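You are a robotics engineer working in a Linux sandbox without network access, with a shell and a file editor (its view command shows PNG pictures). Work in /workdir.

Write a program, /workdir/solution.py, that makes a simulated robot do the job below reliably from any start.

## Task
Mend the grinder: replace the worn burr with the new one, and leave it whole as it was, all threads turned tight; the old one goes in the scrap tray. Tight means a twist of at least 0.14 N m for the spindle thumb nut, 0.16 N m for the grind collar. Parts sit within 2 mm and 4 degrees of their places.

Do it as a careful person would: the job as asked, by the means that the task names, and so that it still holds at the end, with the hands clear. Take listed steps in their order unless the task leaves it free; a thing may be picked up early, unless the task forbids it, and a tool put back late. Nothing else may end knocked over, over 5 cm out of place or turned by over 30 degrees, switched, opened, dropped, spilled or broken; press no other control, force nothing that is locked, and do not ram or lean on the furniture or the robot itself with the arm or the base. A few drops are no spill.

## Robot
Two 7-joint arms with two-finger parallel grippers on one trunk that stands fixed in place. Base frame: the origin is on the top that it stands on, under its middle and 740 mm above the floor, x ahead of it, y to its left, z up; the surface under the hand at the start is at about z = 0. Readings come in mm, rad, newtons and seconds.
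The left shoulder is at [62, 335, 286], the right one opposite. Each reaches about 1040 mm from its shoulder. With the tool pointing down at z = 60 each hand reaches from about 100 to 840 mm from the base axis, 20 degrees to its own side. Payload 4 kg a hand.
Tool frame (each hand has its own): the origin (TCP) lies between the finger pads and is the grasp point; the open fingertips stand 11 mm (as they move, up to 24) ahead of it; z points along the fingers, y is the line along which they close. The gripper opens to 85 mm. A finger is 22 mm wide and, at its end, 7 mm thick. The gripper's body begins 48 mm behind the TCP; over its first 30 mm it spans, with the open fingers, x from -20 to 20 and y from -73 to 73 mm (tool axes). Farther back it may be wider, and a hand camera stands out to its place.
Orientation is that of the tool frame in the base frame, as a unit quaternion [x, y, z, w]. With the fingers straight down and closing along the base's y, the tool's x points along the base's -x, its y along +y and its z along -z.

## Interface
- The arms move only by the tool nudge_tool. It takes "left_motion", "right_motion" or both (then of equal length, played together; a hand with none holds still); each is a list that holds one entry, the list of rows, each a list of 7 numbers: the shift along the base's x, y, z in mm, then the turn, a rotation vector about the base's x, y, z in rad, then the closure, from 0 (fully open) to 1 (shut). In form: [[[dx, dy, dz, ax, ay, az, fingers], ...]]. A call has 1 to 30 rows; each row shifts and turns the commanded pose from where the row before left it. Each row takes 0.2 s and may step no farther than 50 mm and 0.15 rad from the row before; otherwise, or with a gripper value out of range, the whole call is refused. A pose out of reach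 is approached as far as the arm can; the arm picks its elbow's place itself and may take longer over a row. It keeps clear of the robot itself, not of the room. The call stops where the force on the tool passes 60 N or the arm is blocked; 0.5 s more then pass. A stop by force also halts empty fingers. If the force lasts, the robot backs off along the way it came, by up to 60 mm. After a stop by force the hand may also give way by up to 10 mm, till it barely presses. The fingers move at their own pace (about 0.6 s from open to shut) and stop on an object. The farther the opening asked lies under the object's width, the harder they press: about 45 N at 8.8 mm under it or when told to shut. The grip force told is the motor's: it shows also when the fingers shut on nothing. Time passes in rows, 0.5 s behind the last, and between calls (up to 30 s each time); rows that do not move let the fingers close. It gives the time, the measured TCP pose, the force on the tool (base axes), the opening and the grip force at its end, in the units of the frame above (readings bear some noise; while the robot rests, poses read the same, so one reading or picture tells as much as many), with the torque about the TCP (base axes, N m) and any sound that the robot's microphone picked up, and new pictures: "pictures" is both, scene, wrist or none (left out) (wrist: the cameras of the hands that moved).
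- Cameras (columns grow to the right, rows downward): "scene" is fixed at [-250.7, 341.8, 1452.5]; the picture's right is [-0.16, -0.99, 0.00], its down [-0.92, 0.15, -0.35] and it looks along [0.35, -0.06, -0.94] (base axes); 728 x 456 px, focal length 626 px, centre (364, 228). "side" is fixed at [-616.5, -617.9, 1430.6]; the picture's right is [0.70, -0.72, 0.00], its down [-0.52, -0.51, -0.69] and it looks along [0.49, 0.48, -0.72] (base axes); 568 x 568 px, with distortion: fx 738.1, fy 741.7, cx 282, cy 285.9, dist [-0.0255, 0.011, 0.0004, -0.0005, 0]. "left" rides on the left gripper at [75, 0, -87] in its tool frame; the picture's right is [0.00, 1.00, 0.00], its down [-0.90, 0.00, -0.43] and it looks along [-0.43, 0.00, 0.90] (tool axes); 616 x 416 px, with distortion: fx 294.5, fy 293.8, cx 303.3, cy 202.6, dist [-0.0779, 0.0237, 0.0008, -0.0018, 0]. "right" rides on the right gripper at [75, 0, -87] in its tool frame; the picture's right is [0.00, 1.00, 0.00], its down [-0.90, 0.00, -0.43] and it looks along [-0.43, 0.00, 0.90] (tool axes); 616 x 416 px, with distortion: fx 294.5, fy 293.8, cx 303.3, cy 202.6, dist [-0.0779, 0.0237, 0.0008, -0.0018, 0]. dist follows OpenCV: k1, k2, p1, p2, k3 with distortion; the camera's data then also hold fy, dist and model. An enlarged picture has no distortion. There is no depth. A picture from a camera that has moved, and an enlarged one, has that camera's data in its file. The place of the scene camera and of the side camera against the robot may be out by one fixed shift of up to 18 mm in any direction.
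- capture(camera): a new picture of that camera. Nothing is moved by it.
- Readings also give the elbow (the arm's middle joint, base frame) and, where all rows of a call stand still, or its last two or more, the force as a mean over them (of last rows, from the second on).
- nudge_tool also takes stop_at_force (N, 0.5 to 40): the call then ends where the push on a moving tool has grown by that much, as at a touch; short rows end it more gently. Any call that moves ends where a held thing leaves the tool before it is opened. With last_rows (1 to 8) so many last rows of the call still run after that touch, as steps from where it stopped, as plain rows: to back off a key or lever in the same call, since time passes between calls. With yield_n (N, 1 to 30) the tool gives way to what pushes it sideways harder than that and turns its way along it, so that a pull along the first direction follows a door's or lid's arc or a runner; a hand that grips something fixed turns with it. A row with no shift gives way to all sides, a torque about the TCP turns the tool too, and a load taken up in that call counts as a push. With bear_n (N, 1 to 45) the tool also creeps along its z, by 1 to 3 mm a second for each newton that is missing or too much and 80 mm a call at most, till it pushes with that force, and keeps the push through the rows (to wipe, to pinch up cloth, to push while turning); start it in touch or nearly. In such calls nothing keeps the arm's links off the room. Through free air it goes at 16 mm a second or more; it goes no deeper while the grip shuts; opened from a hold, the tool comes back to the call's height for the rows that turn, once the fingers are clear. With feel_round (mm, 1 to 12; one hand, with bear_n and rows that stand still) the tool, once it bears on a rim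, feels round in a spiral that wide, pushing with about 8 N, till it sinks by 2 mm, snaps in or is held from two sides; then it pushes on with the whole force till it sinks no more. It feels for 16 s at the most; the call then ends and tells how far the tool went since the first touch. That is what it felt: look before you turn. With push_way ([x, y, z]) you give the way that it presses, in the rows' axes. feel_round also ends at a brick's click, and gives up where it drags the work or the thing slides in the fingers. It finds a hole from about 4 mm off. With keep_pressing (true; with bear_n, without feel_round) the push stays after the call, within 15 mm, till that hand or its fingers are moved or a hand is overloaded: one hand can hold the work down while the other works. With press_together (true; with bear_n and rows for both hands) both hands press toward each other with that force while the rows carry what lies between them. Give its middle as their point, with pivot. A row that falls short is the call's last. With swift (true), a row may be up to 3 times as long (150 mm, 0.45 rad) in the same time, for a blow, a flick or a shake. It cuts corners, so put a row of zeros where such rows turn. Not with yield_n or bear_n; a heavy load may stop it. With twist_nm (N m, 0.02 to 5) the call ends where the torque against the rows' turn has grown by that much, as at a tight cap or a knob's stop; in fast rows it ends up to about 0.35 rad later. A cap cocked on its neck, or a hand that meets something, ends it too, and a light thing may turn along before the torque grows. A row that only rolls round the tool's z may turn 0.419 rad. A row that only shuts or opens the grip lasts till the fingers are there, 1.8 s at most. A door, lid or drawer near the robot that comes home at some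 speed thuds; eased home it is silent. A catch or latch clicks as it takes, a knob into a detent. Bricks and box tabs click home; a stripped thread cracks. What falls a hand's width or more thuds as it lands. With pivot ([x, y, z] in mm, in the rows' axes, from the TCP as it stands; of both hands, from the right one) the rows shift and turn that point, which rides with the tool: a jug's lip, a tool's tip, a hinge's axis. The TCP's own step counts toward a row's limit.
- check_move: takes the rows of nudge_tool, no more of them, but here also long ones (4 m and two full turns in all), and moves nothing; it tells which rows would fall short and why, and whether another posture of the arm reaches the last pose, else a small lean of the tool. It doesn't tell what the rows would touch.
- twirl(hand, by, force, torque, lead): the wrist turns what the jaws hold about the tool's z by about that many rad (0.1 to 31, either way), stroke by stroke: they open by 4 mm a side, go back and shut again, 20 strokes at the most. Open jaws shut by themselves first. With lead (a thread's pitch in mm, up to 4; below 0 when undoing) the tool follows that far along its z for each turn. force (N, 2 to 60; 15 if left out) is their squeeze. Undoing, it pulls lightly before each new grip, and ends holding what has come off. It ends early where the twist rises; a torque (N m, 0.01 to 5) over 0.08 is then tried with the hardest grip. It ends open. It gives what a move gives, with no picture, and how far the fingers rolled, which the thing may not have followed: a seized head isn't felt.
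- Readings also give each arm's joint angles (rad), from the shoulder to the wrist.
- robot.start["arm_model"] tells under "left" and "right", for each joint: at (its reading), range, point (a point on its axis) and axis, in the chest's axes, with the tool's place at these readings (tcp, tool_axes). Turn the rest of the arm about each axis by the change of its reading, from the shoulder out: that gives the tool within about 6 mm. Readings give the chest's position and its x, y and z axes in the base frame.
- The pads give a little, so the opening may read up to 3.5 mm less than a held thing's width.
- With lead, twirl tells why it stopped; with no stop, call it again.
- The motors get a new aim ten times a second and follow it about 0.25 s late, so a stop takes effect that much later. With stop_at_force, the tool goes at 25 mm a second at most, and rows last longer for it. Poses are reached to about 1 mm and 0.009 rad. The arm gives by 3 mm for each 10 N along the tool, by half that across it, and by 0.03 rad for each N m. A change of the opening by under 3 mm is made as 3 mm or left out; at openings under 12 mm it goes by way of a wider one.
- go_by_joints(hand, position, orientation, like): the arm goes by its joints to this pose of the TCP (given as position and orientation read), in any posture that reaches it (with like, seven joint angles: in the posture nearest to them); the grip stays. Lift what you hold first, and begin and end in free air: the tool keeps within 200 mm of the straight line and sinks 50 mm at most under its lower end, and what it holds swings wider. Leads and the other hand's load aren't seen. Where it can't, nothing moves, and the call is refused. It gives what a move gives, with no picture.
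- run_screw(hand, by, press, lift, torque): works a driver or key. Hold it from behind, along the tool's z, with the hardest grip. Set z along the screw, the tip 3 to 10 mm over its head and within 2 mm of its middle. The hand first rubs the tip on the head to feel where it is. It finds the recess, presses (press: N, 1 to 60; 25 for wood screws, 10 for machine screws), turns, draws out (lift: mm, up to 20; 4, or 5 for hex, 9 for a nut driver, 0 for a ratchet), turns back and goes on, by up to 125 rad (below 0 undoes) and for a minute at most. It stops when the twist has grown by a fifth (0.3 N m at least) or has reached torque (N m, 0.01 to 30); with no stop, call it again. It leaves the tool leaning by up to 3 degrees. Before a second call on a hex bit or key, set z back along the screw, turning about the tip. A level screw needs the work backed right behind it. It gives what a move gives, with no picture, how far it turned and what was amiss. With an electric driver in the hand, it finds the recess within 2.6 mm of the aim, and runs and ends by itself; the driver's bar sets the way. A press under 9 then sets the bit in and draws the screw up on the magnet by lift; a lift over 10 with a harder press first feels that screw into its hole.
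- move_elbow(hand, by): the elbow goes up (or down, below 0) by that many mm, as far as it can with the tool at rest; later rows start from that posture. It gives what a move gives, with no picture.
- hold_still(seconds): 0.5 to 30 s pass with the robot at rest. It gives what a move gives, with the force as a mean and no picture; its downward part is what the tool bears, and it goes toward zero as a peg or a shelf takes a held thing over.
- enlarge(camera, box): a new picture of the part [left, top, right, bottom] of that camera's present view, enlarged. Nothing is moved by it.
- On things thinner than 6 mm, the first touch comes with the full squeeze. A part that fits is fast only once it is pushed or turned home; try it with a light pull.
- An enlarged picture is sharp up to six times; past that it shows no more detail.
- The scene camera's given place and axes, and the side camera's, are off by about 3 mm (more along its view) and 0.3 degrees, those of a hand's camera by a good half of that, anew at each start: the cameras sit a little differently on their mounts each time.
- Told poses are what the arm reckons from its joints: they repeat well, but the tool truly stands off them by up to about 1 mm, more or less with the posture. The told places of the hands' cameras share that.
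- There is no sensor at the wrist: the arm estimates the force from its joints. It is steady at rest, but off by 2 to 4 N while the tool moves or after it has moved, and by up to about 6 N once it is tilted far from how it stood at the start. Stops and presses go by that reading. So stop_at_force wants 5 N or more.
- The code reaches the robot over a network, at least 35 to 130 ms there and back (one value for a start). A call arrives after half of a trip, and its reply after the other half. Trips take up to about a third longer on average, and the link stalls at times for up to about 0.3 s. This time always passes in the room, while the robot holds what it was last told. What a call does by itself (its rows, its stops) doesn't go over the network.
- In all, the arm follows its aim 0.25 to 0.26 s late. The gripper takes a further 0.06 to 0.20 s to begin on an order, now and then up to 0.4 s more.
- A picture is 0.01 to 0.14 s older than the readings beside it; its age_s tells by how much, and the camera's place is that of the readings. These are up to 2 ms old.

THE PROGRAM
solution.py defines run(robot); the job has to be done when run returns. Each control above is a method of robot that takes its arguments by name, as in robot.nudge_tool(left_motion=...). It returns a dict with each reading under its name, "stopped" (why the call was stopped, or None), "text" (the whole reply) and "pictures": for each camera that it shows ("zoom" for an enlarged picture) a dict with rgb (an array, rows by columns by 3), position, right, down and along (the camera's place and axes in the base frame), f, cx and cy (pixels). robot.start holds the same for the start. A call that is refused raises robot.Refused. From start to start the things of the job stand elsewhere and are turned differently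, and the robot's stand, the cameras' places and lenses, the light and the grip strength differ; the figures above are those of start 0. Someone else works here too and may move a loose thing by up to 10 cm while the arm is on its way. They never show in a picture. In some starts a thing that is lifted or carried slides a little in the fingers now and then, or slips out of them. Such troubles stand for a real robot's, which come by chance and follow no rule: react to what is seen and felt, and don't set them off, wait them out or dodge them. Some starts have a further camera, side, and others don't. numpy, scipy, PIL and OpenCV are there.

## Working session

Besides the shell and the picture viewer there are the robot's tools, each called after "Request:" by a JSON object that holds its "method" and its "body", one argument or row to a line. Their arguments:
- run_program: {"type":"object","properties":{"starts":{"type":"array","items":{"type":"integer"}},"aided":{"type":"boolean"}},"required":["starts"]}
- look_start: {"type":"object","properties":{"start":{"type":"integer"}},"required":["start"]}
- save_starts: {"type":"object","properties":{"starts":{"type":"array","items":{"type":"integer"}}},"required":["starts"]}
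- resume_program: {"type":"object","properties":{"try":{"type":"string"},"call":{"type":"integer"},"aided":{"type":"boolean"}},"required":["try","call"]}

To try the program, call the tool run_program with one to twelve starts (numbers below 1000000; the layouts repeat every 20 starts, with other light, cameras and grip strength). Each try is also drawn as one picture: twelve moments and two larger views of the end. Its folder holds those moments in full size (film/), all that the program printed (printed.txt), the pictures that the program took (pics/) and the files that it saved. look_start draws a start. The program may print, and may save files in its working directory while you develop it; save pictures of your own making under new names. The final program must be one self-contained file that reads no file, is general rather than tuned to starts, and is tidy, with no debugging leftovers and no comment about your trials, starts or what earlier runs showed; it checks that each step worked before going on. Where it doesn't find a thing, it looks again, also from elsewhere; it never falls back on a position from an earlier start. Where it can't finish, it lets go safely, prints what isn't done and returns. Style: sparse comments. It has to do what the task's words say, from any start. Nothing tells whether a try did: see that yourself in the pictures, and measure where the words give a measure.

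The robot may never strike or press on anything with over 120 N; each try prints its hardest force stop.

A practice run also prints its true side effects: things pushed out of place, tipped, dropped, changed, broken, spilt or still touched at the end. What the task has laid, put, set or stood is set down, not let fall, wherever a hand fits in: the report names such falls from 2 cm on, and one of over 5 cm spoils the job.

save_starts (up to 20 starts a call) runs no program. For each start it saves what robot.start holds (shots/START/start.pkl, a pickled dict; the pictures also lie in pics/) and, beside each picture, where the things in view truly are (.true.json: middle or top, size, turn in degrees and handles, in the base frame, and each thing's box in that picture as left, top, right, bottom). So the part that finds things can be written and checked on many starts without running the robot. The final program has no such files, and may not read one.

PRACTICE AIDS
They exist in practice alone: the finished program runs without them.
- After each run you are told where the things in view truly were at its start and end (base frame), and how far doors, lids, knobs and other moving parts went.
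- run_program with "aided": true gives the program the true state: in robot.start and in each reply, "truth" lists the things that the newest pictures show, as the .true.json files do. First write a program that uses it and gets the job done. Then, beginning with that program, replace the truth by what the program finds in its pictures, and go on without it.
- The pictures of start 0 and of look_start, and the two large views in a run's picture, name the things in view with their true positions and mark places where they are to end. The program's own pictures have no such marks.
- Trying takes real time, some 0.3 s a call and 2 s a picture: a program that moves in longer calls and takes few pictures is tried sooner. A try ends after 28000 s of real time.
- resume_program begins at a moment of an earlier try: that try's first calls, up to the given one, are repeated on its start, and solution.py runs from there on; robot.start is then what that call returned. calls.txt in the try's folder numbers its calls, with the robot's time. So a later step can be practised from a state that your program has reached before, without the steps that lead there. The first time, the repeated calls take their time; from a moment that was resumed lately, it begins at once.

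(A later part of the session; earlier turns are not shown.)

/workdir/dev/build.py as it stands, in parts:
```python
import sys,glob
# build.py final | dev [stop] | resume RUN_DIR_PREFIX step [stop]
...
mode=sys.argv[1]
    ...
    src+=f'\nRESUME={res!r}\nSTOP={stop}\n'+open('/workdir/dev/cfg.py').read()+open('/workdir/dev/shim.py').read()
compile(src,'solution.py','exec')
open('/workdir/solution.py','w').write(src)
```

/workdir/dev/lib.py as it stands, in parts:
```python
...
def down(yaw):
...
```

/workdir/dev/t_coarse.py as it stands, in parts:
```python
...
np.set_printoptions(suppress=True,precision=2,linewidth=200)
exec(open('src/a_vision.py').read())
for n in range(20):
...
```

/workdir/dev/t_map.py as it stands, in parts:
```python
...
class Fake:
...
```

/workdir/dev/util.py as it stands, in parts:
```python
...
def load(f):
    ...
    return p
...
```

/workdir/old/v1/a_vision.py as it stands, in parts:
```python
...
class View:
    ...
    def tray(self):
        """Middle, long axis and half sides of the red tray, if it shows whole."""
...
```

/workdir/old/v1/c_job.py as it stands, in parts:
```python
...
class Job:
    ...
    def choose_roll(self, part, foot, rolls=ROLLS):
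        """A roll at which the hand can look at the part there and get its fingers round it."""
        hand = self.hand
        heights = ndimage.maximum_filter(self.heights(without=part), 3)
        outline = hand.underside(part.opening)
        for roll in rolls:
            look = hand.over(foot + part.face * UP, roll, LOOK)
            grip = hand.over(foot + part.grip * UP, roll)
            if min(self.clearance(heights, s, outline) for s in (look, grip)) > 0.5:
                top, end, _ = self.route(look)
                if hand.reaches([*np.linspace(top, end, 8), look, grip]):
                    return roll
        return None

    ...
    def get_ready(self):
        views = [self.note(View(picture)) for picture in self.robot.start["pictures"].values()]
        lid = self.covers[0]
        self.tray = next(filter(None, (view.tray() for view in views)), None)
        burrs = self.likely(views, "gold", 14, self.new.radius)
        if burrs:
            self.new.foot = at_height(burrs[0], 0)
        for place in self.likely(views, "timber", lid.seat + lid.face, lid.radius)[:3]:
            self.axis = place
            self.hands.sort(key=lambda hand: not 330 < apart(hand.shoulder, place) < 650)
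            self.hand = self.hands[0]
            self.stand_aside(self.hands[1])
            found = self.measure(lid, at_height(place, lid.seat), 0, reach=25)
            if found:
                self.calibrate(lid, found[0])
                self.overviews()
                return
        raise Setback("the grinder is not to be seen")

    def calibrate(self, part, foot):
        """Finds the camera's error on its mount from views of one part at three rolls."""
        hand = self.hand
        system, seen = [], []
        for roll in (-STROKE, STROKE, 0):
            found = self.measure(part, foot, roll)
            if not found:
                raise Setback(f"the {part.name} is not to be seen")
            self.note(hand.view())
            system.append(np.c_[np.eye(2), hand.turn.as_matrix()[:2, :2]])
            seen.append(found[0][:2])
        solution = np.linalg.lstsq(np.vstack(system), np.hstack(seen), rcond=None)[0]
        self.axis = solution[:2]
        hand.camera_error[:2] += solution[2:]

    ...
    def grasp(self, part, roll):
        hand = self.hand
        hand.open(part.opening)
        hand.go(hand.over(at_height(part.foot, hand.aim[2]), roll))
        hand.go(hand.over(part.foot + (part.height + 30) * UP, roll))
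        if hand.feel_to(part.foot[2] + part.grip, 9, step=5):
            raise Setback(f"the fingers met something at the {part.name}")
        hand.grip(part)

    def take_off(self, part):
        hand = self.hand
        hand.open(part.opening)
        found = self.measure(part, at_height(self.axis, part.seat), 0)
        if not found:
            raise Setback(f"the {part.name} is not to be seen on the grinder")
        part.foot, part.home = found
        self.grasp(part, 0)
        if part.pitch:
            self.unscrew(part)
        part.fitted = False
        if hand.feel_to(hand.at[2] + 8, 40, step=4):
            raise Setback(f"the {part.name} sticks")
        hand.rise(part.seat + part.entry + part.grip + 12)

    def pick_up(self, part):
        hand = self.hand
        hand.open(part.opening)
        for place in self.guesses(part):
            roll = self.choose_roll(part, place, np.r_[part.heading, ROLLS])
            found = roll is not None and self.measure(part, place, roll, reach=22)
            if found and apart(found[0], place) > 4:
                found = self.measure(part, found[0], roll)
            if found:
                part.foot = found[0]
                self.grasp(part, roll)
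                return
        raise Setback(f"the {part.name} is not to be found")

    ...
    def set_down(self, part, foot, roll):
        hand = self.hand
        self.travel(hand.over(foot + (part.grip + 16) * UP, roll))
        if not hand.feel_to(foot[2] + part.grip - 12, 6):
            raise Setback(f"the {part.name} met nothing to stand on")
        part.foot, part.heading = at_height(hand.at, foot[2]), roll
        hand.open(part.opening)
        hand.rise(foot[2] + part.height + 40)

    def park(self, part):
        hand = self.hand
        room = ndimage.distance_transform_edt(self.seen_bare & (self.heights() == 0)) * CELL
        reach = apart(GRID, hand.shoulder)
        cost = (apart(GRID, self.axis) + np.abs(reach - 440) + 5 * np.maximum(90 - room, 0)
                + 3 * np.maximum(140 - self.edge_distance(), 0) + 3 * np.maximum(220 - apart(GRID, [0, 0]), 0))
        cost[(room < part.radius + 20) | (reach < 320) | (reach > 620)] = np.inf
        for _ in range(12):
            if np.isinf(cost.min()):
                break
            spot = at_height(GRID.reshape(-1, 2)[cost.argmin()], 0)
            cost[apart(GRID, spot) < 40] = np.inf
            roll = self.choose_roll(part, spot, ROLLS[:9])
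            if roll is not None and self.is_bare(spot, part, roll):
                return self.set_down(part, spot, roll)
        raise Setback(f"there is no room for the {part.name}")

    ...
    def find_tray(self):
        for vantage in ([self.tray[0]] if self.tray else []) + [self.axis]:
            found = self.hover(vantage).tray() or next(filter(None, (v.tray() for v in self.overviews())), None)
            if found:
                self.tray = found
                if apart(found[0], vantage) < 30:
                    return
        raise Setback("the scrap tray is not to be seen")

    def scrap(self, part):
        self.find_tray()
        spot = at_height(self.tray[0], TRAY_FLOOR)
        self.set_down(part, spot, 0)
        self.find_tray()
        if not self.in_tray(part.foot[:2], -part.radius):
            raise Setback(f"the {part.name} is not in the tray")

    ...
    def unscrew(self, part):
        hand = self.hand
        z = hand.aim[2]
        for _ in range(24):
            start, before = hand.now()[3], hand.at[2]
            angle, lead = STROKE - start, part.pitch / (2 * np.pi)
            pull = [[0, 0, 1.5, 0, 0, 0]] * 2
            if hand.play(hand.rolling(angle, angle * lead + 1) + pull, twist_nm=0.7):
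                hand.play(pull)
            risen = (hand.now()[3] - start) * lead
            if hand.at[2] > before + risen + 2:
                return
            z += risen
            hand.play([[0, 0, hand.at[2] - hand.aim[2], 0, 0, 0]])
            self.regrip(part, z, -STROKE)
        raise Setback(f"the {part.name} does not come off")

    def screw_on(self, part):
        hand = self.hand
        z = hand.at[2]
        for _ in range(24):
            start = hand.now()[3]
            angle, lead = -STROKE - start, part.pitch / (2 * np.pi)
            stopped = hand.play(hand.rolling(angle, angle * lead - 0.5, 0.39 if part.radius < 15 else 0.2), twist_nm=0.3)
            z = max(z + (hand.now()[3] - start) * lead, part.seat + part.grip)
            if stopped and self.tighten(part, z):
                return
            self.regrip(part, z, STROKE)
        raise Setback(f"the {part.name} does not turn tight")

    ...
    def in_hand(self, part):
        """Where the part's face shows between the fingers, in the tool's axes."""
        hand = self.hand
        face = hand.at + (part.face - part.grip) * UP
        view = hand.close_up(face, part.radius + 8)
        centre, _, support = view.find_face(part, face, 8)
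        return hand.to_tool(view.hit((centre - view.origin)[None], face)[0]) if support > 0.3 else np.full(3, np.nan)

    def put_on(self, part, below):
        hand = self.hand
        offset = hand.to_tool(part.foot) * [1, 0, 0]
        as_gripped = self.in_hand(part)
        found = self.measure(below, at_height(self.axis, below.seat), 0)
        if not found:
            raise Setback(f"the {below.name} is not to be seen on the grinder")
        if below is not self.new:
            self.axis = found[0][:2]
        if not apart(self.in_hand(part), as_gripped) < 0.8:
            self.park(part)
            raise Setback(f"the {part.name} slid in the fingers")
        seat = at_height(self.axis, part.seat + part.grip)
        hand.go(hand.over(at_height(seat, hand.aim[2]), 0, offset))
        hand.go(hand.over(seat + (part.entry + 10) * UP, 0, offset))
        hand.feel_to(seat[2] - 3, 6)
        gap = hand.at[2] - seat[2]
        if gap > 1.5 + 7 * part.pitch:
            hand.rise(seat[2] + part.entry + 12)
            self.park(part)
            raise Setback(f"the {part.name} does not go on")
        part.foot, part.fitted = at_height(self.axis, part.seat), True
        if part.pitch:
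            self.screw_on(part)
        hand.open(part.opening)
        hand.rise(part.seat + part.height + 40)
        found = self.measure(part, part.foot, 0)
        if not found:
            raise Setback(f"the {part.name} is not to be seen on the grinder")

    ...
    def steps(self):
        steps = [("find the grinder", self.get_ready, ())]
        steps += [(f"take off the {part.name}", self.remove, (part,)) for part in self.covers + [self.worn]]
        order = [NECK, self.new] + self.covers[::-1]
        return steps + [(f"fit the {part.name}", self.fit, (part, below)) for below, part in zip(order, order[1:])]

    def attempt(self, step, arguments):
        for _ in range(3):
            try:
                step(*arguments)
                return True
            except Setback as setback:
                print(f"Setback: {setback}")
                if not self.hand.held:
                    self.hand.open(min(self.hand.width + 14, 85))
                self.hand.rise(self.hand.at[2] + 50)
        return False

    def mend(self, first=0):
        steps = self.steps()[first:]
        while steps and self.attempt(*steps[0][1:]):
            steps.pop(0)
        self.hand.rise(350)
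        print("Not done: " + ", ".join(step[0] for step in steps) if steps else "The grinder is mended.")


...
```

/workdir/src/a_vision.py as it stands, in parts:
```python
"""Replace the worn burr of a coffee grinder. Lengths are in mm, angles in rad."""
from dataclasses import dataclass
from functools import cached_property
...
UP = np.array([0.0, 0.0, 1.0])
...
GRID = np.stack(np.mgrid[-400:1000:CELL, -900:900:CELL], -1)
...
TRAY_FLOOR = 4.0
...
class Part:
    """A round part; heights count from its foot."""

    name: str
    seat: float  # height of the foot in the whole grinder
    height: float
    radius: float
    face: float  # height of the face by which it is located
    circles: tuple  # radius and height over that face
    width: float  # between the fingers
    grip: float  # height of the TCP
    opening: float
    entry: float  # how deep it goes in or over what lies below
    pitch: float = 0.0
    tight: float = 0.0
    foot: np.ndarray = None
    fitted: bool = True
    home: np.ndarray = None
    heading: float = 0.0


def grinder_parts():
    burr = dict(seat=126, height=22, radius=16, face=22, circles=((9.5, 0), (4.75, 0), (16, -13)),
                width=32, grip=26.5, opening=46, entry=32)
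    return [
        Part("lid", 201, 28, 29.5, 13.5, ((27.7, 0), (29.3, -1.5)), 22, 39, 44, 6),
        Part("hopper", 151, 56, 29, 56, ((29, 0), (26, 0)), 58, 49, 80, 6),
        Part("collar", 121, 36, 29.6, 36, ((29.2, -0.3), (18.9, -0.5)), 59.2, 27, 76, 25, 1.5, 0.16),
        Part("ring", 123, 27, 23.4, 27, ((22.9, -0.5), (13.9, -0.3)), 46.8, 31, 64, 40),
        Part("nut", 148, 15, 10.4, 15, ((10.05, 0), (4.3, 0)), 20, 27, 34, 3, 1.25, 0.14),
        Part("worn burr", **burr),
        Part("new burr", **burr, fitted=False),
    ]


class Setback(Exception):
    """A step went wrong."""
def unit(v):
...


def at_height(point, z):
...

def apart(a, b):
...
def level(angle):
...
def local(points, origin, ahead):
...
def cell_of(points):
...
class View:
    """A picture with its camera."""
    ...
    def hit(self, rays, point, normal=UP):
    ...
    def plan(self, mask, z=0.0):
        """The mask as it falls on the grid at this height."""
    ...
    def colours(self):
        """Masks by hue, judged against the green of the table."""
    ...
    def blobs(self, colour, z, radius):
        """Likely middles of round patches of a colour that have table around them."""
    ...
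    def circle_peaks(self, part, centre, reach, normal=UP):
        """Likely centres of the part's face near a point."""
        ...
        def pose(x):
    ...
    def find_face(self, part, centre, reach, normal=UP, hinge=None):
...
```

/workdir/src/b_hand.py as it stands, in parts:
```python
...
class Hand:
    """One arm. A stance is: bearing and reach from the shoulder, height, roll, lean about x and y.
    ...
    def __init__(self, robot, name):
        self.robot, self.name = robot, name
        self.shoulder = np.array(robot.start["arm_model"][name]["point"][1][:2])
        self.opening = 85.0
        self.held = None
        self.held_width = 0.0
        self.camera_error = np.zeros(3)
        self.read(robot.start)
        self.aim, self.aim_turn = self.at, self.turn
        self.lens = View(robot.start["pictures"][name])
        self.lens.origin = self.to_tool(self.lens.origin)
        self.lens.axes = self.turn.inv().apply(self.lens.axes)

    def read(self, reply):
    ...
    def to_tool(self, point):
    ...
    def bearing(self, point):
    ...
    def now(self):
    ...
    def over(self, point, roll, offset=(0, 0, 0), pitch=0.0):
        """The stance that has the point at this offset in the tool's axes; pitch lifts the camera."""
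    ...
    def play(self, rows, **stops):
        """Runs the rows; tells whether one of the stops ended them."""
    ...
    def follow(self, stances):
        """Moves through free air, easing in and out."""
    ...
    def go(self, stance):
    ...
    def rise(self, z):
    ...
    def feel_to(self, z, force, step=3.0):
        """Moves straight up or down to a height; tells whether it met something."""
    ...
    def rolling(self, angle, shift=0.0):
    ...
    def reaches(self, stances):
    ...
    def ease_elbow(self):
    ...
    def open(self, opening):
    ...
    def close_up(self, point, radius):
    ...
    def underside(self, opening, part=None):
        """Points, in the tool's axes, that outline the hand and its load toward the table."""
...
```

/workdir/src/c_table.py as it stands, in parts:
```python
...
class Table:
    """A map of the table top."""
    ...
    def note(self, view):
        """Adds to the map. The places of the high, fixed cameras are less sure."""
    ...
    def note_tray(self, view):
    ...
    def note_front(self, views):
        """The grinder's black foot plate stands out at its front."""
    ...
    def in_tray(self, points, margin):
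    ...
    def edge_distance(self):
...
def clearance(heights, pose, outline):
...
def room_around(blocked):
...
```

```bash
cd /workdir && python3 - <<'E'
p='src/a_vision.py'
s=open(p).read()
s=s.replace('''    pitch: float = 0.0
    tight: float = 0.0
    foot: np.ndarray = None
    fitted: bool = True
    home: np.ndarray = None
    heading: float = 0.0
''','''    pitch: float = 0.0
    turns: float = 0.0
    tight: float = 0.0  # N m
    state: str = "fitted"  # or held, loose, lost
    foot: np.ndarray = None
    home: float = None  # height of the foot as seen before it came off
''')
s=s.replace('25, 1.5, 0.16)','25, 1.5, 3, 0.16)').replace('3, 1.25, 0.14)','10, 1.25, 6, 0.14)').replace('**burr, fitted=False','**burr, state="lost"')
open(p,'w').write(s)
E
cat > src/d_job.py <<'E'


NECK = Part("neck", 121, 37, 24.5, 6.5, ((24.5, 0), (21.5, 0)), 0, 0, 0, 0)
LOOK = np.array([45.0, 0.0, 72.0])  # where a face lies in the tool's axes to be measured
ROLLS = np.array(sorted(np.arange(-9, 10) * 0.31, key=abs))
STROKE = 1.45


class Job:
    def __init__(self, robot):
        self.robot = robot
        self.hands = [Hand(robot, "right"), Hand(robot, "left")]
        self.parts = grinder_parts()
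        *self.covers, self.worn, self.new = self.parts
        self.table = Table(self.parts, self.hands)

    @property
    def hand(self):
        return self.hands[0]

    def seat(self, part):
        return at_height(self.table.axis, part.seat)

    # Moving about

    def route(self, goal, *then):
        """The level stretch of a way to the goal that is clear and in reach, if there is one."""
        hand = self.hand
        if not all(map(hand.in_range, (goal, *then))):
            return None
        heights = np.maximum(self.table.heights(margin=12), 58)
        outline = hand.underside(max(hand.width, hand.opening), hand.held)
        ways = []
        for bulge in (0, -70, 70, -150):
            way = np.linspace(hand.now(), goal, 21)
            way[:, 1] += bulge * np.sin(np.linspace(0, np.pi, len(way)))
            safe = max(s[2] + 12 - clearance(heights, hand.pose(s), outline) for s in way)
            way[:, 2] = np.linspace(*np.maximum(way[[0, -1], 2], safe), len(way))
            ways.append((safe + 2 * abs(bulge), way))
        ways.sort(key=lambda entry: entry[0])
        return next((way for _, way in ways if hand.reaches([*way[::2], goal, *then])), None)

    def travel(self, goals):
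        """Goes to the first of these stances that can be reached: up, across and down."""
        hand = self.hand
        hand.ease_elbow()
        for goal in goals:
            if np.abs((goal - hand.now()) * [500, 1, 1, 100, 100, 100]).max() < 15:
                return hand.go(goal)
            way = self.route(goal)
            if way is not None:
                hand.rise(way[0, 2])
                hand.follow(way[1:])
                return hand.go(goal) if way[-1, 2] > goal[2] + 1 else None
        raise Setback(f"there is no way for the {hand.name} arm")

    def vantages(self, point, rolls, scales=(1, 1.3, 1.6, 2)):
        """Clear stances that have the point on one line of sight, past whatever the hand holds."""
        hand = self.hand
        heights = self.table.heights(margin=8)
        outline = hand.underside(max(hand.width, hand.opening), hand.held)
        for roll in rolls:
            for scale in scales:
                stance = hand.over(point, roll, hand.lens.origin + scale * (LOOK - hand.lens.origin))
                if clearance(heights, hand.pose(stance), outline) > 8:
                    yield stance
                    break

    def choose_roll(self, part, foot, rolls=ROLLS):
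        """A roll at which the hand can look at the part there and get its fingers round it."""
        hand = self.hand
        outline = hand.underside(part.opening)
        for margin in (12, 4):
            heights = self.table.heights(margin, without=part)
            for roll in rolls:
                grip = hand.over(foot + part.grip * UP, roll)
                if clearance(heights, hand.pose(grip), outline) > 0.5:
                    look = next(self.vantages(foot + part.face * UP, [roll]), None)
                    if look is not None and self.route(look, grip) is not None:
                        return roll
        return None

    def stand_aside(self):
        """Takes the hand out of the way and goes on with the other."""
        hand, other = self.hands
        inland = self.table.edge_distance()
        busy = [other.shoulder, self.table.axis, (other.shoulder + self.table.axis) / 2]
        stances = [np.array([b, 320, 500, np.clip(hand.now()[3], -1.5, 1.5), 0, 0]) for b in np.arange(-1.5, 1.6, 0.1)]

        def merit(stance):
            point = hand.pose(stance)[0]
            return min(apart(busy, point).min(), 480) + 3 * min(inland[cell_of(point)], 150) - 20 * abs(stance[0])

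        self.travel(sorted(stances, key=merit, reverse=True))
        self.hands.reverse()

    # Looking

    def overviews(self):
        cameras = [name for name in ("scene", "side") if name in self.robot.start["pictures"]]
        return [self.table.note(View(self.robot.capture(camera=name)["pictures"][name])) for name in cameras]

    def hover(self, point):
        """A picture from well above a point of the table."""
        hand = self.hand
        point = hand.shoulder + level(hand.bearing(point)) * np.clip(apart(point, hand.shoulder), 240, 640)
        self.travel(self.vantages(at_height(point, 20), (0, -1.5, 1.5), (2.2, 2.5)))
        return self.table.note(hand.view())

    def measure(self, part, foot, rolls=(0, -1.5, 1.5, -2.7, 2.7), reach=12):
        """The part's foot, if it is near there, and the height that its size in the picture tells."""
        face = foot + part.face * UP
        self.travel(self.vantages(face, rolls))
        view = self.hand.close_up(face, part.radius + reach + 2)
        centre, _, support = view.find_face(part, face, reach)
        if support < 0.55 or abs(centre[2] - face[2]) > 9:
            return None
        return view.hit((centre - view.origin)[None], face)[0] - part.face * UP, centre[2] - part.face

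    def on_grinder(self, part):
        found = self.measure(part, self.seat(part)) or self.measure(part, self.seat(part), (-1.5, 1.5), reach=25)
        if not found:
            raise Setback(f"the {part.name} is not to be seen on the grinder")
        return found

    def get_ready(self):
        table, lid = self.table, self.covers[0]
        views = self.overviews() + [table.note(hand.view()) for hand in self.hands]
        any(map(table.note_tray, views))
        for place in likely_places(views, "gold", 14, self.new.radius)[:1]:
            self.new.foot, self.new.state = at_height(place, 0), "loose"
        for table.axis in likely_places(views, "timber", lid.seat + lid.face, lid.radius)[:3]:
            self.hands.sort(key=lambda hand: (330 < apart(hand.shoulder, table.axis) < 650, hand.name == "right"))
            self.stand_aside()
            found = self.measure(lid, self.seat(lid), reach=28)
            if found:
                table.note_front(self.calibrate(lid, found[0]))
                any(map(table.note_tray, self.overviews()))
                return
        raise Setback("the grinder is not to be seen")

    def calibrate(self, part, foot):
        """Finds the grinder's axis and the camera's error on its mount from views at three rolls."""
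        hand = self.hand
        system, seen, views = [], [], []
        for rolls in ((-1.5, -1.0), (1.5, 1.0), (0,)):
            found = self.measure(part, foot, rolls)
            if not found:
                raise Setback(f"the {part.name} is not to be seen")
            views.append(self.table.note(hand.view()))
            system.append(np.c_[np.eye(2), hand.turn.as_matrix()[:2, :2]])
            seen.append(found[0][:2])
        solution = np.linalg.lstsq(np.vstack(system), np.hstack(seen), rcond=None)[0]
        self.table.axis = solution[:2]
        hand.camera_error[:2] += solution[2:]
        return views

    def locate(self, part):
        """Finds a part that has left its place."""
        self.hand.open(85)
        if part.foot is not None and apart(part.foot, self.table.axis) < 60:
            found = self.measure(part, self.seat(part) + part.pitch * part.turns / 2 * UP)
            if found and apart(found[0], self.table.axis) < 3:
                part.foot, part.state = self.seat(part), "fitted"
                return
        others = [other.foot for other in self.parts if other.state == "loose"] + [self.table.axis]
        for place in self.guesses(part):
            if all(apart(place, other) > 20 for other in others):
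                found = self.measure(part, at_height(place, 0), reach=22)
                if found:
                    part.foot, part.state = found[0], "loose"
                    return
        raise Setback(f"the {part.name} is not to be found")

    def guesses(self, part):
        last = self.table.axis if part.foot is None else part.foot[:2]
        for vantage in [last] + [last + 140 * level(angle) for angle in np.arange(4) * np.pi / 2]:
            view = self.hover(vantage)
            if part is self.new:
                yield from likely_places([view], "gold", 14, part.radius)[:2]
            yield from view.circle_peaks(part, at_height(vantage, part.face), 160)

    # Picking up and setting down

    def grasp(self, part, roll):
        hand = self.hand
        hand.open(part.opening)
        hand.go(hand.over(at_height(part.foot, hand.aim[2]), roll))
        hand.go(hand.over(part.foot + (part.height + 30) * UP, roll))
        if hand.feel_to(part.foot[2] + part.grip, 9, step=5):
            raise Setback(f"the fingers met something at the {part.name}")
        hand.grip(part)

    def lift(self, part, height):
        hand = self.hand
        start = hand.at[2]
        if hand.feel_to(start + 8, 40, step=4):
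            raise Setback(f"the {part.name} sticks")
        part.state = "held"
        hand.rise(start + height)

    def take_off(self, part):
        self.hand.open(part.opening)
        part.foot, height = self.on_grinder(part)
        part.home = part.home or height
        self.grasp(part, 0)
        if part.pitch:
            self.unscrew(part)
        self.lift(part, part.entry + 12)

    def pick_up(self, part):
        self.hand.open(part.opening)
        for _ in range(4):
            roll = self.choose_roll(part, part.foot)
            found = self.measure(part, part.foot, ROLLS if roll is None else [roll], reach=24)
            if not found:
                part.state = "lost"
                self.locate(part)
                continue
            moved, part.foot = apart(found[0], part.foot), found[0]
            if moved < 2 and roll is not None:
                self.grasp(part, roll)
                part.state = "held"
                return
            self.table.note(self.hand.view())
        raise Setback(f"the {part.name} can't be taken where it is")

    def set_down(self, part, foot, roll):
        hand = self.hand
        self.travel([hand.over(foot + (part.grip + 16) * UP, roll)])
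        if not hand.feel_to(foot[2] + part.grip - 12, 6):
            raise Setback(f"the {part.name} met nothing to stand on")
        part.foot, part.state = at_height(hand.at, foot[2]), "loose"
        hand.open(part.opening)
        hand.rise(foot[2] + part.height + 40)

    def parking_spots(self, part):
        """Bare places with room around them, well within reach; the best first."""
        table = self.table
        heights = table.heights()
        room, open_space = room_around(~table.seen_bare | (heights > 0)), room_around(heights > 60)
        reach, other = (apart(GRID, hand.shoulder) for hand in self.hands)
        wants = [(room, part.radius + 55, 8), (open_space, 150, 4), (reach, 350, 4), (-reach, -590, 4), (other, 330, 4)]
        cost = apart(GRID, table.axis) + sum(weight * np.maximum(least - value, 0) for value, least, weight in wants)
        cost[(room < part.radius + 20) | (reach < 280) | (reach > 650) | (other < 220)] = np.inf
        while np.isfinite(cost.min()):
            spot = at_height(GRID.reshape(-1, 2)[cost.argmin()], 0)
            cost[apart(GRID, spot) < 40] = np.inf
            yield spot

    def park(self, part):
        for spot in self.parking_spots(part):
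            roll = self.choose_roll(part, spot, ROLLS[:9])
            if roll is not None:
                self.travel(self.vantages(spot, [roll], (1.6, 2, 2.4)))
                view = self.table.note(self.hand.view())
                if view.plan(view.colours["table"])[apart(GRID, spot) < part.radius + 10].mean() > 0.97:
                    return self.set_down(part, spot, roll)
        raise Setback(f"there is no room for the {part.name}")

    def find_tray(self):
        table = self.table
        for shift in (0, 0, 90, -90):
            if table.note_tray(self.hover((table.tray[0] if table.tray else table.axis) + shift)):
                return
            seen_from_afar = any(map(table.note_tray, self.overviews()))
        if not seen_from_afar:
            raise Setback("the scrap tray is not to be seen")

    def scrap(self, part):
        self.find_tray()
        spots = GRID[::3, ::3][self.table.in_tray(GRID[::3, ::3], -part.radius - 10)]
        cost = apart(spots, self.table.tray[0]) + 3 * np.maximum(260 - apart(spots, self.hand.shoulder), 0)
        for spot in spots[np.argsort(cost)]:
            roll = self.choose_roll(part, at_height(spot, TRAY_FLOOR))
            if roll is not None:
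                return self.set_down(part, at_height(spot, TRAY_FLOOR), roll)
        raise Setback("the scrap tray is out of reach")

    def is_scrapped(self, part):
        self.find_tray()
        found = self.measure(part, part.foot, reach=20)
        if not found:
            part.state = "lost"
        return bool(found) and self.table.in_tray(found[0], -part.radius + 2)

    # Threads

    def regrip(self, part, z, roll):
        hand = self.hand
        hand.open(part.width + 10)
        hand.play(hand.rolling(roll - hand.now()[3]) + [[*(at_height(part.foot, z) - hand.aim), 0, 0, 0]])
        hand.grip(part)

    def unscrew(self, part):
        """Each stroke ends with a light pull, which a free part follows."""
        hand = self.hand
        z, lead = hand.aim[2], part.pitch / (2 * np.pi)
        pull = [[0, 0, 1.5, 0, 0, 0]] * 2
        for _ in range(24):
            start, before = hand.now()[3], hand.at[2]
            if hand.play(hand.rolling(STROKE - start, (STROKE - start) * lead + 1) + pull, twist_nm=0.7):
                hand.play(pull)
            risen = (hand.now()[3] - start) * lead
            if hand.at[2] > before + risen + 2:
                return
            z = min(z + risen, part.seat + part.grip + part.pitch * part.turns)
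            hand.play([[0, 0, hand.at[2] - hand.aim[2], 0, 0, 0]])
            self.regrip(part, z, -STROKE)
        raise Setback(f"the {part.name} does not come off")

    def screw_on(self, part):
        hand = self.hand
        turned = 0
        for _ in range(24):
            start = hand.now()[3]
            angle = -STROKE - start
            stopped = hand.play(hand.rolling(angle, angle * part.pitch / (2 * np.pi) - 0.5), twist_nm=0.3)
            turned += (start - hand.now()[3]) / (2 * np.pi)
            if (stopped or turned > part.turns + 1) and self.tighten(part):
                return
            self.regrip(part, part.seat + part.grip + max(part.turns - turned, 0) * part.pitch, STROKE)
        raise Setback(f"the {part.name} does not turn tight")

    def twist(self):
        self.hand.play(self.hand.rolling(-0.04))
        return self.hand.moment[2]

    def tighten(self, part):
        """Turns on in small steps till the twist is over the part's by well more than its noise."""
        hand = self.hand
        hand.open(part.width + 10)
        hand.play(hand.rolling(0.6 - hand.now()[3]) + [[*(at_height(part.foot, hand.at[2] + 1) - hand.aim), 0, 0, 0]])
        idle = [self.twist() for _ in range(8)]
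        hand.grip(part)
        latest = []
        for _ in range(28):
            latest.insert(0, self.twist() - np.mean(idle))
            for count in range(2, min(len(latest), 8) + 1):
                if np.mean(latest[:count]) > part.tight + 0.25 * np.sqrt(1 / count + 1 / len(idle)):
                    return True
        return False

    # Putting together

    def in_hand(self, part):
        """Where the part's face shows between the fingers, in the tool's axes."""
        hand = self.hand
        face = hand.at + (part.face - part.grip) * UP
        view = hand.close_up(face, part.radius + 8)
        centre, _, support = view.find_face(part, face, 8)
        ray = view.axes @ (centre - view.origin) @ hand.lens.axes
        return hand.lens.hit(ray[None], (part.grip - part.face) * UP)[0] if support > 0.3 else np.full(3, np.nan)

    def put_on(self, part, below):
        hand = self.hand
        offset = hand.to_tool(part.foot) * [1, 0, 0]
        as_gripped = self.in_hand(part)
        foot, _ = self.on_grinder(below)
        if below is not self.new:
            self.table.axis = foot[:2]
        if not apart(self.in_hand(part), as_gripped) < 1:
            raise Setback(f"the {part.name} slid in the fingers")
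        rest = self.seat(part) + (part.grip + part.pitch * part.turns) * UP
        hand.go(hand.over(at_height(rest, hand.aim[2]), 0, offset))
        hand.go(hand.over(self.seat(part) + (part.grip + part.entry + 8) * UP, 0, offset))
        hand.feel_to(rest[2] - 4, 6)
        if hand.at[2] > rest[2] + 1.6:
            hand.play([[0] * 6] * 2, bear_n=12, feel_round=3)
        if abs(hand.at[2] - rest[2]) > 1.6:
            raise Setback(f"the {part.name} does not go on")
        part.foot, part.state = self.seat(part), "fitted"

    def sits_right(self, part):
        self.hand.open(part.opening)
        self.hand.rise(part.seat + part.height + 40)
        foot, height = self.on_grinder(part)
        return apart(foot, self.table.axis) < 2 and abs(height - (part.home or self.worn.home)) < 2.5

    # The whole job

    def remove(self, part):
        if part.state == "lost":
            self.locate(part)
        if part.state == "fitted":
            self.take_off(part)
        if part.state == "loose":
            self.pick_up(part)
        if part is self.worn:
            self.scrap(part)
            if not self.is_scrapped(part):
                raise Setback(f"the {part.name} is not in the tray")
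        else:
            self.park(part)

    def fit(self, part, below):
        if part.state == "held":
            self.park(part)
        if part.state == "lost":
            self.locate(part)
        if part.state == "loose":
            self.pick_up(part)
            self.put_on(part, below)
        elif part.pitch:
            part.foot, _ = self.on_grinder(part)
            self.grasp(part, 0)
        if part.pitch:
            self.screw_on(part)
        if not self.sits_right(part):
            self.take_off(part)
            raise Setback(f"the {part.name} does not sit right")

    def steps(self):
        steps = [("find the grinder", self.get_ready, ())]
        steps += [(f"take off the {part.name}", self.remove, (part,)) for part in self.covers + [self.worn]]
        order = [NECK, self.new] + self.covers[::-1]
        return steps + [(f"fit the {part.name}", self.fit, (part, below)) for below, part in zip(order, order[1:])]

    def back_off(self):
        hand = self.hand
        with suppress(Setback, self.robot.Refused):
            if not hand.held or hand.held.state != "held":
                hand.open(min(hand.width + 14, 85))
            hand.rise(min(hand.at[2] + 60, 280))

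    def attempt(self, step, arguments):
        for _ in range(6):
            try:
                step(*arguments)
                return True
            except (Setback, self.robot.Refused) as setback:
                print(f"Setback: {setback}")
                self.back_off()
        return False

    def mend(self, first=0):
        steps = self.steps()[first:]
        while steps and self.attempt(*steps[0][1:]):
            steps.pop(0)
        with suppress(Setback, self.robot.Refused):
            if self.hand.held:
                self.park(self.hand.held)
            self.hand.rise(300)
        print("Not done: " + ", ".join(step[0] for step in steps) if steps else "The grinder is mended.")


def run(robot):
    Job(robot).mend()
E
python3 - <<'E'
p='/workdir/src/a_vision.py'
s=open(p).read()
s=s.replace("from dataclasses import","from contextlib import suppress\nfrom dataclasses import")
s=s.rstrip('\n')+'''


def likely_places(views, colour, z, radius):
    """Places of a round, coloured thing on which the views agree; the likeliest first."""
    found = [blob for view in views for blob in view.blobs(colour, z, radius)]
    places = []
    while found:
        weights = [sum(s * s for q, s in found if apart(p, q) < 35) for p, _ in found]
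        best = found[int(np.argmax(weights))][0]
        points, scores = zip(*[(q, s) for q, s in found if apart(best, q) < 35])
        places.append(np.average(points, 0, np.power(scores, 4)))
        found = [(q, s) for q, s in found if apart(best, q) >= 35]
    return places
'''
open(p,'w').write(s)
E
cat > dev/cfg.py <<'E'
TRACE_AFTER = ['measure', 'choose_roll', 'in_hand', 'tighten', 'sits_right', 'is_scrapped']
TRACE_BEFORE = ['grasp', 'unscrew', 'screw_on', 'set_down', 'hover', 'put_on', 'park', 'pick_up', 'scrap', 'locate', 'fetch', 'stand_up']
STATE_FIELDS = ['foot', 'state', 'home']
E
cat > dev/shim.py <<'E'


# ---- dev shim ----
import pickle, base64, zlib, time, traceback, builtins
np.set_printoptions(suppress=True, precision=2, linewidth=250)
NAMES = {'timber hopper lid': 'lid', 'amber bean hopper': 'hopper', 'grind collar': 'collar', 'outer burr ring': 'ring', 'spindle thumb nut': 'nut', 'worn burr': 'worn burr', 'new burr': 'new burr', 'scrap tray': 'tray', 'decaf grinder body': 'body', 'grinder leaflet': 'leaflet'}
def log(*a):
    with open('log.txt', 'a') as f: builtins.print(*a, file=f)
def print(*a):
    log(*a); builtins.print(' '.join(map(str, a))[:90])
class Spy:
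    def __init__(s, robot, n=0):
        s._r, s.start, s.n, s.t, s.known, s.Refused = robot, robot.start, n, 0, {}, robot.Refused
        s.truth(robot.start)
    def truth(s, r):
        for t in r.get('truth', []) or []:
            n = NAMES.get(t['name'])
            if not n: continue
            v = (t['centre'], t['tilt'], t['yaw'])
            o = s.known.get(n)
            if o is None or np.abs(np.subtract(o[0], v[0])).max() > 0.5 or abs(o[1] - v[1]) > 1:
                log('        TRUTH', n, *v); s.known[n] = v
    def __getattr__(s, name):
        def call(**k):
            s.n += 1
            r = getattr(s._r, name)(**k)
            s.t = r.get('t', s.t)
            h = next((x for x in ('left', 'right') if x + '_motion' in k), k.get('hand'))
            extra = [l for l in r['text'].split('\n') if not l.startswith(('left_', 'right_', 'chest', 't:', 'stops so', 'truth')) and 'joints allow' not in l]
            if name == 'check_move':
                log(f'    #{s.n} check', r['text'][:300].replace('\n', ' | '))
            elif h:
                rows = np.array(k[h + '_motion'][0]) if h + '_motion' in k else np.zeros((1, 7))
                sh = np.array([62, 335 if h == 'left' else -335])
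                off = local(r[h + '_elbow'], sh, unit(np.array(r[h + '_position'][:2]) - sh))[1]
                log(f'    #{s.n} t{s.t:.1f} {h[0]} n{len(rows)} d{rows[:, :3].sum(0).round(1)} a{rows[:, 5].sum():.2f} o{85 - 85 * rows[-1, 6]:.0f}', {a: b for a, b in k.items() if 'motion' not in a} or '', '->', r[h + '_position'], 'w', r[h + '_width'], 'g', r[h + '_gripper_force'], 'F', r[h + '_contact_force'], 'Mz', r[h + '_moment'][2], 'q7', r[h + '_joint angles'][6], 'el', round(off), [e[:150] for e in extra] or '')
            else:
                log(f'    #{s.n} t{s.t:.1f} {name}', k)
            s.truth(r)
            return r
        return call
def _show(v):
    if isinstance(v, Part): return v.name
    if isinstance(v, View): return 'view'
    if isinstance(v, (tuple, list)): return '(' + ' '.join(map(_show, v)) + ')'
    if isinstance(v, float): return f'{v:.2f}'
    if isinstance(v, np.ndarray) and v.size > 6: return '[..]'
    return str(v)
def _trace(cls, name, before=False):
    f = getattr(cls, name, None)
    if f is None: return
    def g(self, *a, **k):
        if before: log('  >', name, _show(a)[:100])
        r = f(self, *a, **k)
        if not before or r is not None: log('  <', name, _show(a)[:100], '=', _show(r)[:300])
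        return r
    setattr(cls, name, g)
for _n in TRACE_AFTER: _trace(Job, _n)
for _n in TRACE_BEFORE: _trace(Job, _n, True)
_trace(View, 'find_face')
def _state(job):
    return dict(parts=[dict(p.__dict__) for p in job.parts], table={k: v for k, v in job.table.__dict__.items() if k not in ('parts', 'hands')},
                hands=[{k: v for k, v in h.__dict__.items() if k not in ('robot', 'held', 'lens')} | {'lens': {k: (v if k != 'rgb' else v[..., :0]) for k, v in h.lens.__dict__.items()}} for h in job.hands], n=job.robot.n, cams=list(job.robot.start['pictures']))
def run(robot):
    spy = Spy(robot)
    first = 0
    if RESUME:
        st = pickle.loads(zlib.decompress(base64.b64decode(RESUME)))
        first, spy.n = st['step'], st['n']
        job = Job.__new__(Job); job.robot = spy
        job.parts = grinder_parts(); *job.covers, job.worn, job.new = job.parts
        for p, d in zip(job.parts, st['parts']):
            for k in STATE_FIELDS:
                if k in d: setattr(p, k, d[k])
        job.hands = []
        for d in st['hands']:
            h = Hand.__new__(Hand); h.__dict__.update(d); h.robot = spy; h.held = None
            h.lens = View.__new__(View); h.lens.__dict__.update(d['lens']); job.hands.append(h)
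        job.table = Table(job.parts, job.hands); job.table.__dict__.update(st['table'])
        spy.start = dict(robot.start, pictures=dict.fromkeys(st['cams']))
    else:
        job = Job(spy)
    attempt = job.attempt; count = [first]; steps = job.steps()
    def wrapped(*a):
        log('STEP', count[0], steps[min(count[0], len(steps) - 1)][0], 'call', spy.n, 't', spy.t, 'cpu', round(time.process_time(), 1))
        open(f'state{count[0]:02d}.txt', 'w').write(base64.b64encode(zlib.compress(pickle.dumps(dict(_state(job), step=count[0])))).decode())
        if count[0] >= STOP: raise SystemError('stop')
        count[0] += 1
        r = attempt(*a)
        if count[0] == 1: log('  camera', job.hand.camera_error, 'axis', job.table.axis, 'front yaw', job.table.front is not None and np.degrees(np.arctan2(job.table.front[0], -job.table.front[1])).round(), 'tray', job.table.tray, 'burr', job.new.foot)
        return r
    job.attempt = wrapped
    job.steps = lambda: steps[first:]
    try:
        if 'experiment' in globals(): experiment(job, spy)
        else: job.mend()
    except SystemError: pass
    except Exception: log(traceback.format_exc()); builtins.print(traceback.format_exc()[-400:])
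    log('END call', spy.n, 't', spy.t, 'cpu', round(time.process_time(), 1))
E
sed -i 's/    def mend(self, first=0):/    def mend(self):/; s/steps = self.steps()\[first:\]/steps = self.steps()/' src/d_job.py
python3 - <<'E'
p='/workdir/dev/build.py'
s=open(p).read()
s=s.replace("import sys,glob","import sys,glob,os").replace("compile(src","if os.environ.get('EXP'): src+=open(os.environ['EXP']).read()\ncompile(src")
open(p,'w').write(s)
p='/workdir/dev/t_map.py'
s=open(p).read()
s=s[:s.index('ims=[]')]+'''    def capture(s,camera): return s.start
ims=[]
for n in range(20):
    s=pickle.load(open(f'shots/{n}/start.pkl','rb'))
    T={t['name']:t for f in glob.glob(f'shots/{n}/pics/*.true.json') for t in json.load(open(f))['things']}
    j=Job(Fake(s)); j.measure=lambda p,f,*a,**k:(f,0); j.calibrate=lambda *a:j.overviews()
    t0=time.time(); j.get_ready(); rolls=[]
    for p in j.covers:
        for spot in j.parking_spots(p):
            r=j.choose_roll(p,spot,ROLLS[:9])
            if r is not None: p.foot=spot; p.state='loose'; rolls.append(round(r,1)); break
        else: print(n,'no room',p.name)
    f=j.table.front
    print(n,j.hand.name,j.hands[1].at,rolls,'burr roll',j.choose_roll(j.new,j.new.foot),j.choose_roll(j.new,at_height(T['new burr']['centre'],0)),'yaw',np.degrees(np.arctan2(f[0],-f[1])).round(),T['timber hopper lid']['yaw'],round(time.time()-t0,1))
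    h=j.table.heights(); im=cv2.applyColorMap(np.clip(np.sqrt(h)*14,0,255).astype(np.uint8),cv2.COLORMAP_TURBO)
    im[(h==0)&~j.table.seen_bare]=90
    cv2.circle(im,tuple(int(v) for v in cell_of(j.hands[1].at)[::-1]),15,(255,0,255),2)
    im=im[::-1,::-1].copy(); cv2.putText(im,str(n),(5,20),0,.7,(0,255,255),2); ims.append(im)
cv2.imwrite('v/m.png',np.vstack([np.hstack(ims[i:i+4]) for i in range(0,20,4)]))
'''
open(p,'w').write(s)
E
cd /workdir && python3 dev/t_map.py
```

```text
0 right [148.   643.14 500.  ] [np.float64(0.0), np.float64(0.0), np.float64(0.0), np.float64(0.0), np.float64(0.0)] burr roll -2.79 -2.17 yaw -77.0 -78.0 4.3Traceback (most recent call last):
  File "/workdir/dev/t_map.py", line 23, in <module>
    t0=time.time(); j.get_ready(); rolls=[]
                    ~~~~~~~~~~~^^
  File "<string>", line 657, in get_ready
  File "<string>", line 617, in stand_aside
  File "<string>", line 569, in travel
  File "<string>", line 399, in ease_elbow
AttributeError: 'Fake' object has no attribute 'move_elbow'
```

```bash
cd /workdir && sed -i 's/    def capture(s,camera): return s.start/&\n    def move_elbow(s,**k): return s.st/; s/rolls.append(round(r,1))/rolls.append(float(round(r,1)))/' dev/t_map.py && python3 dev/t_map.py
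```

```text
0 right [148.   643.14 500.  ] [0.0, 0.0, 0.0, 0.0, 0.0] burr roll -2.79 -2.17 yaw -77.0 -78.0 4.7
1 right [ 87.94 650.2  500.  ] [0.0, 0.0, 0.0, 0.0, 0.0] burr roll -0.62 -0.31 yaw -82.0 -83.0 4.3
2 right [235.1  604.17 500.  ] [0.0, 0.0, 0.0, 0.0, 0.0] burr roll -1.55 0.62 yaw -87.0 -85.0 4.2
3 right [ 79.04 653.2  500.  ] [0.0, 0.0, 0.0, 0.0, 0.0] burr roll 0.0 0.0 yaw -82.0 -88.0 4.1
4 right [327.31 514.99 500.  ] [0.0, 0.0, 0.0, 0.0, 0.0] burr roll -1.8599999999999999 -1.8599999999999999 yaw -100.0 -99.0 4.3
5 right [149.4  642.14 500.  ] [0.0, 0.0, 0.0, 0.0, 0.0] burr roll 0.0 0.0 yaw -77.0 -79.0 4.3
6 right [181.05 630.05 500.  ] [0.0, 0.0, 0.0, 0.0, 0.0] burr roll 0.0 0.0 yaw -94.0 -90.0 4.4
7 right [306.75 541.15 500.  ] [0.0, 0.0, 0.0, 0.0, 0.0] burr roll -1.24 -1.55 yaw -94.0 -91.0 4.2
8 right [307.95 540.45 500.  ] [0.0, 0.0, 0.0, 0.0, 0.0] burr roll -0.62 -1.55 yaw -105.0 -103.0 4.4
9 right [150.7  636.54 500.  ] [0.0, 0.0, 0.0, 0.0, 0.0] burr roll 0.62 0.62 yaw -87.0 -84.0 4.3
10 right [ 87.34 651.8  500.  ] [0.0, 0.0, 0.0, -0.3, 0.0] burr roll -0.31 0.0 yaw -77.0 -76.0 4.3
11 right [357.74 209.79 500.  ] [0.0, 0.0, 0.0, 0.0, 0.0] burr roll 0.0 0.0 yaw 173.0 175.0 4.3
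12 right [373.22 398.97 500.  ] [0.0, 0.0, 0.0, 0.0, 0.0] burr roll 0.0 0.0 yaw 14.0 15.0 4.3
13 right [181.25 629.15 500.  ] [0.0, 0.0, 0.0, 0.0, 0.0] burr roll 0.0 0.0 yaw -105.0 -102.0 4.2
14 right [236.1  603.57 500.  ] [0.0, 0.0, 0.0, 0.0, 0.0] burr roll -0.31 -0.31 yaw -91.0 -90.0 4.2
15 right [236.2  603.47 500.  ] [0.0, 0.0, 0.0, 0.0, 0.0] burr roll 0.62 0.62 yaw -105.0 -103.0 4.3
16 right [283.95 564.85 500.  ] [0.0, 0.0, 0.0, 0.0, 0.0] burr roll -0.31 0.0 yaw -87.0 -85.0 4.4
17 right [263.12 584.06 500.  ] [0.0, 0.0, 0.0, 0.0, 0.0] burr roll 0.0 0.0 yaw -103.0 -104.0 4.2
18 right [307.35 540.85 500.  ] [0.0, 0.0, 0.0, 0.0, 0.0] burr roll 0.0 0.0 yaw -119.0 -120.0 4.3
19 right [235.1  604.17 500.  ] [0.0, 0.0, 0.0, 0.0, 0.0] burr roll 0.0 0.0 yaw -91.0 -90.0 4.2
```

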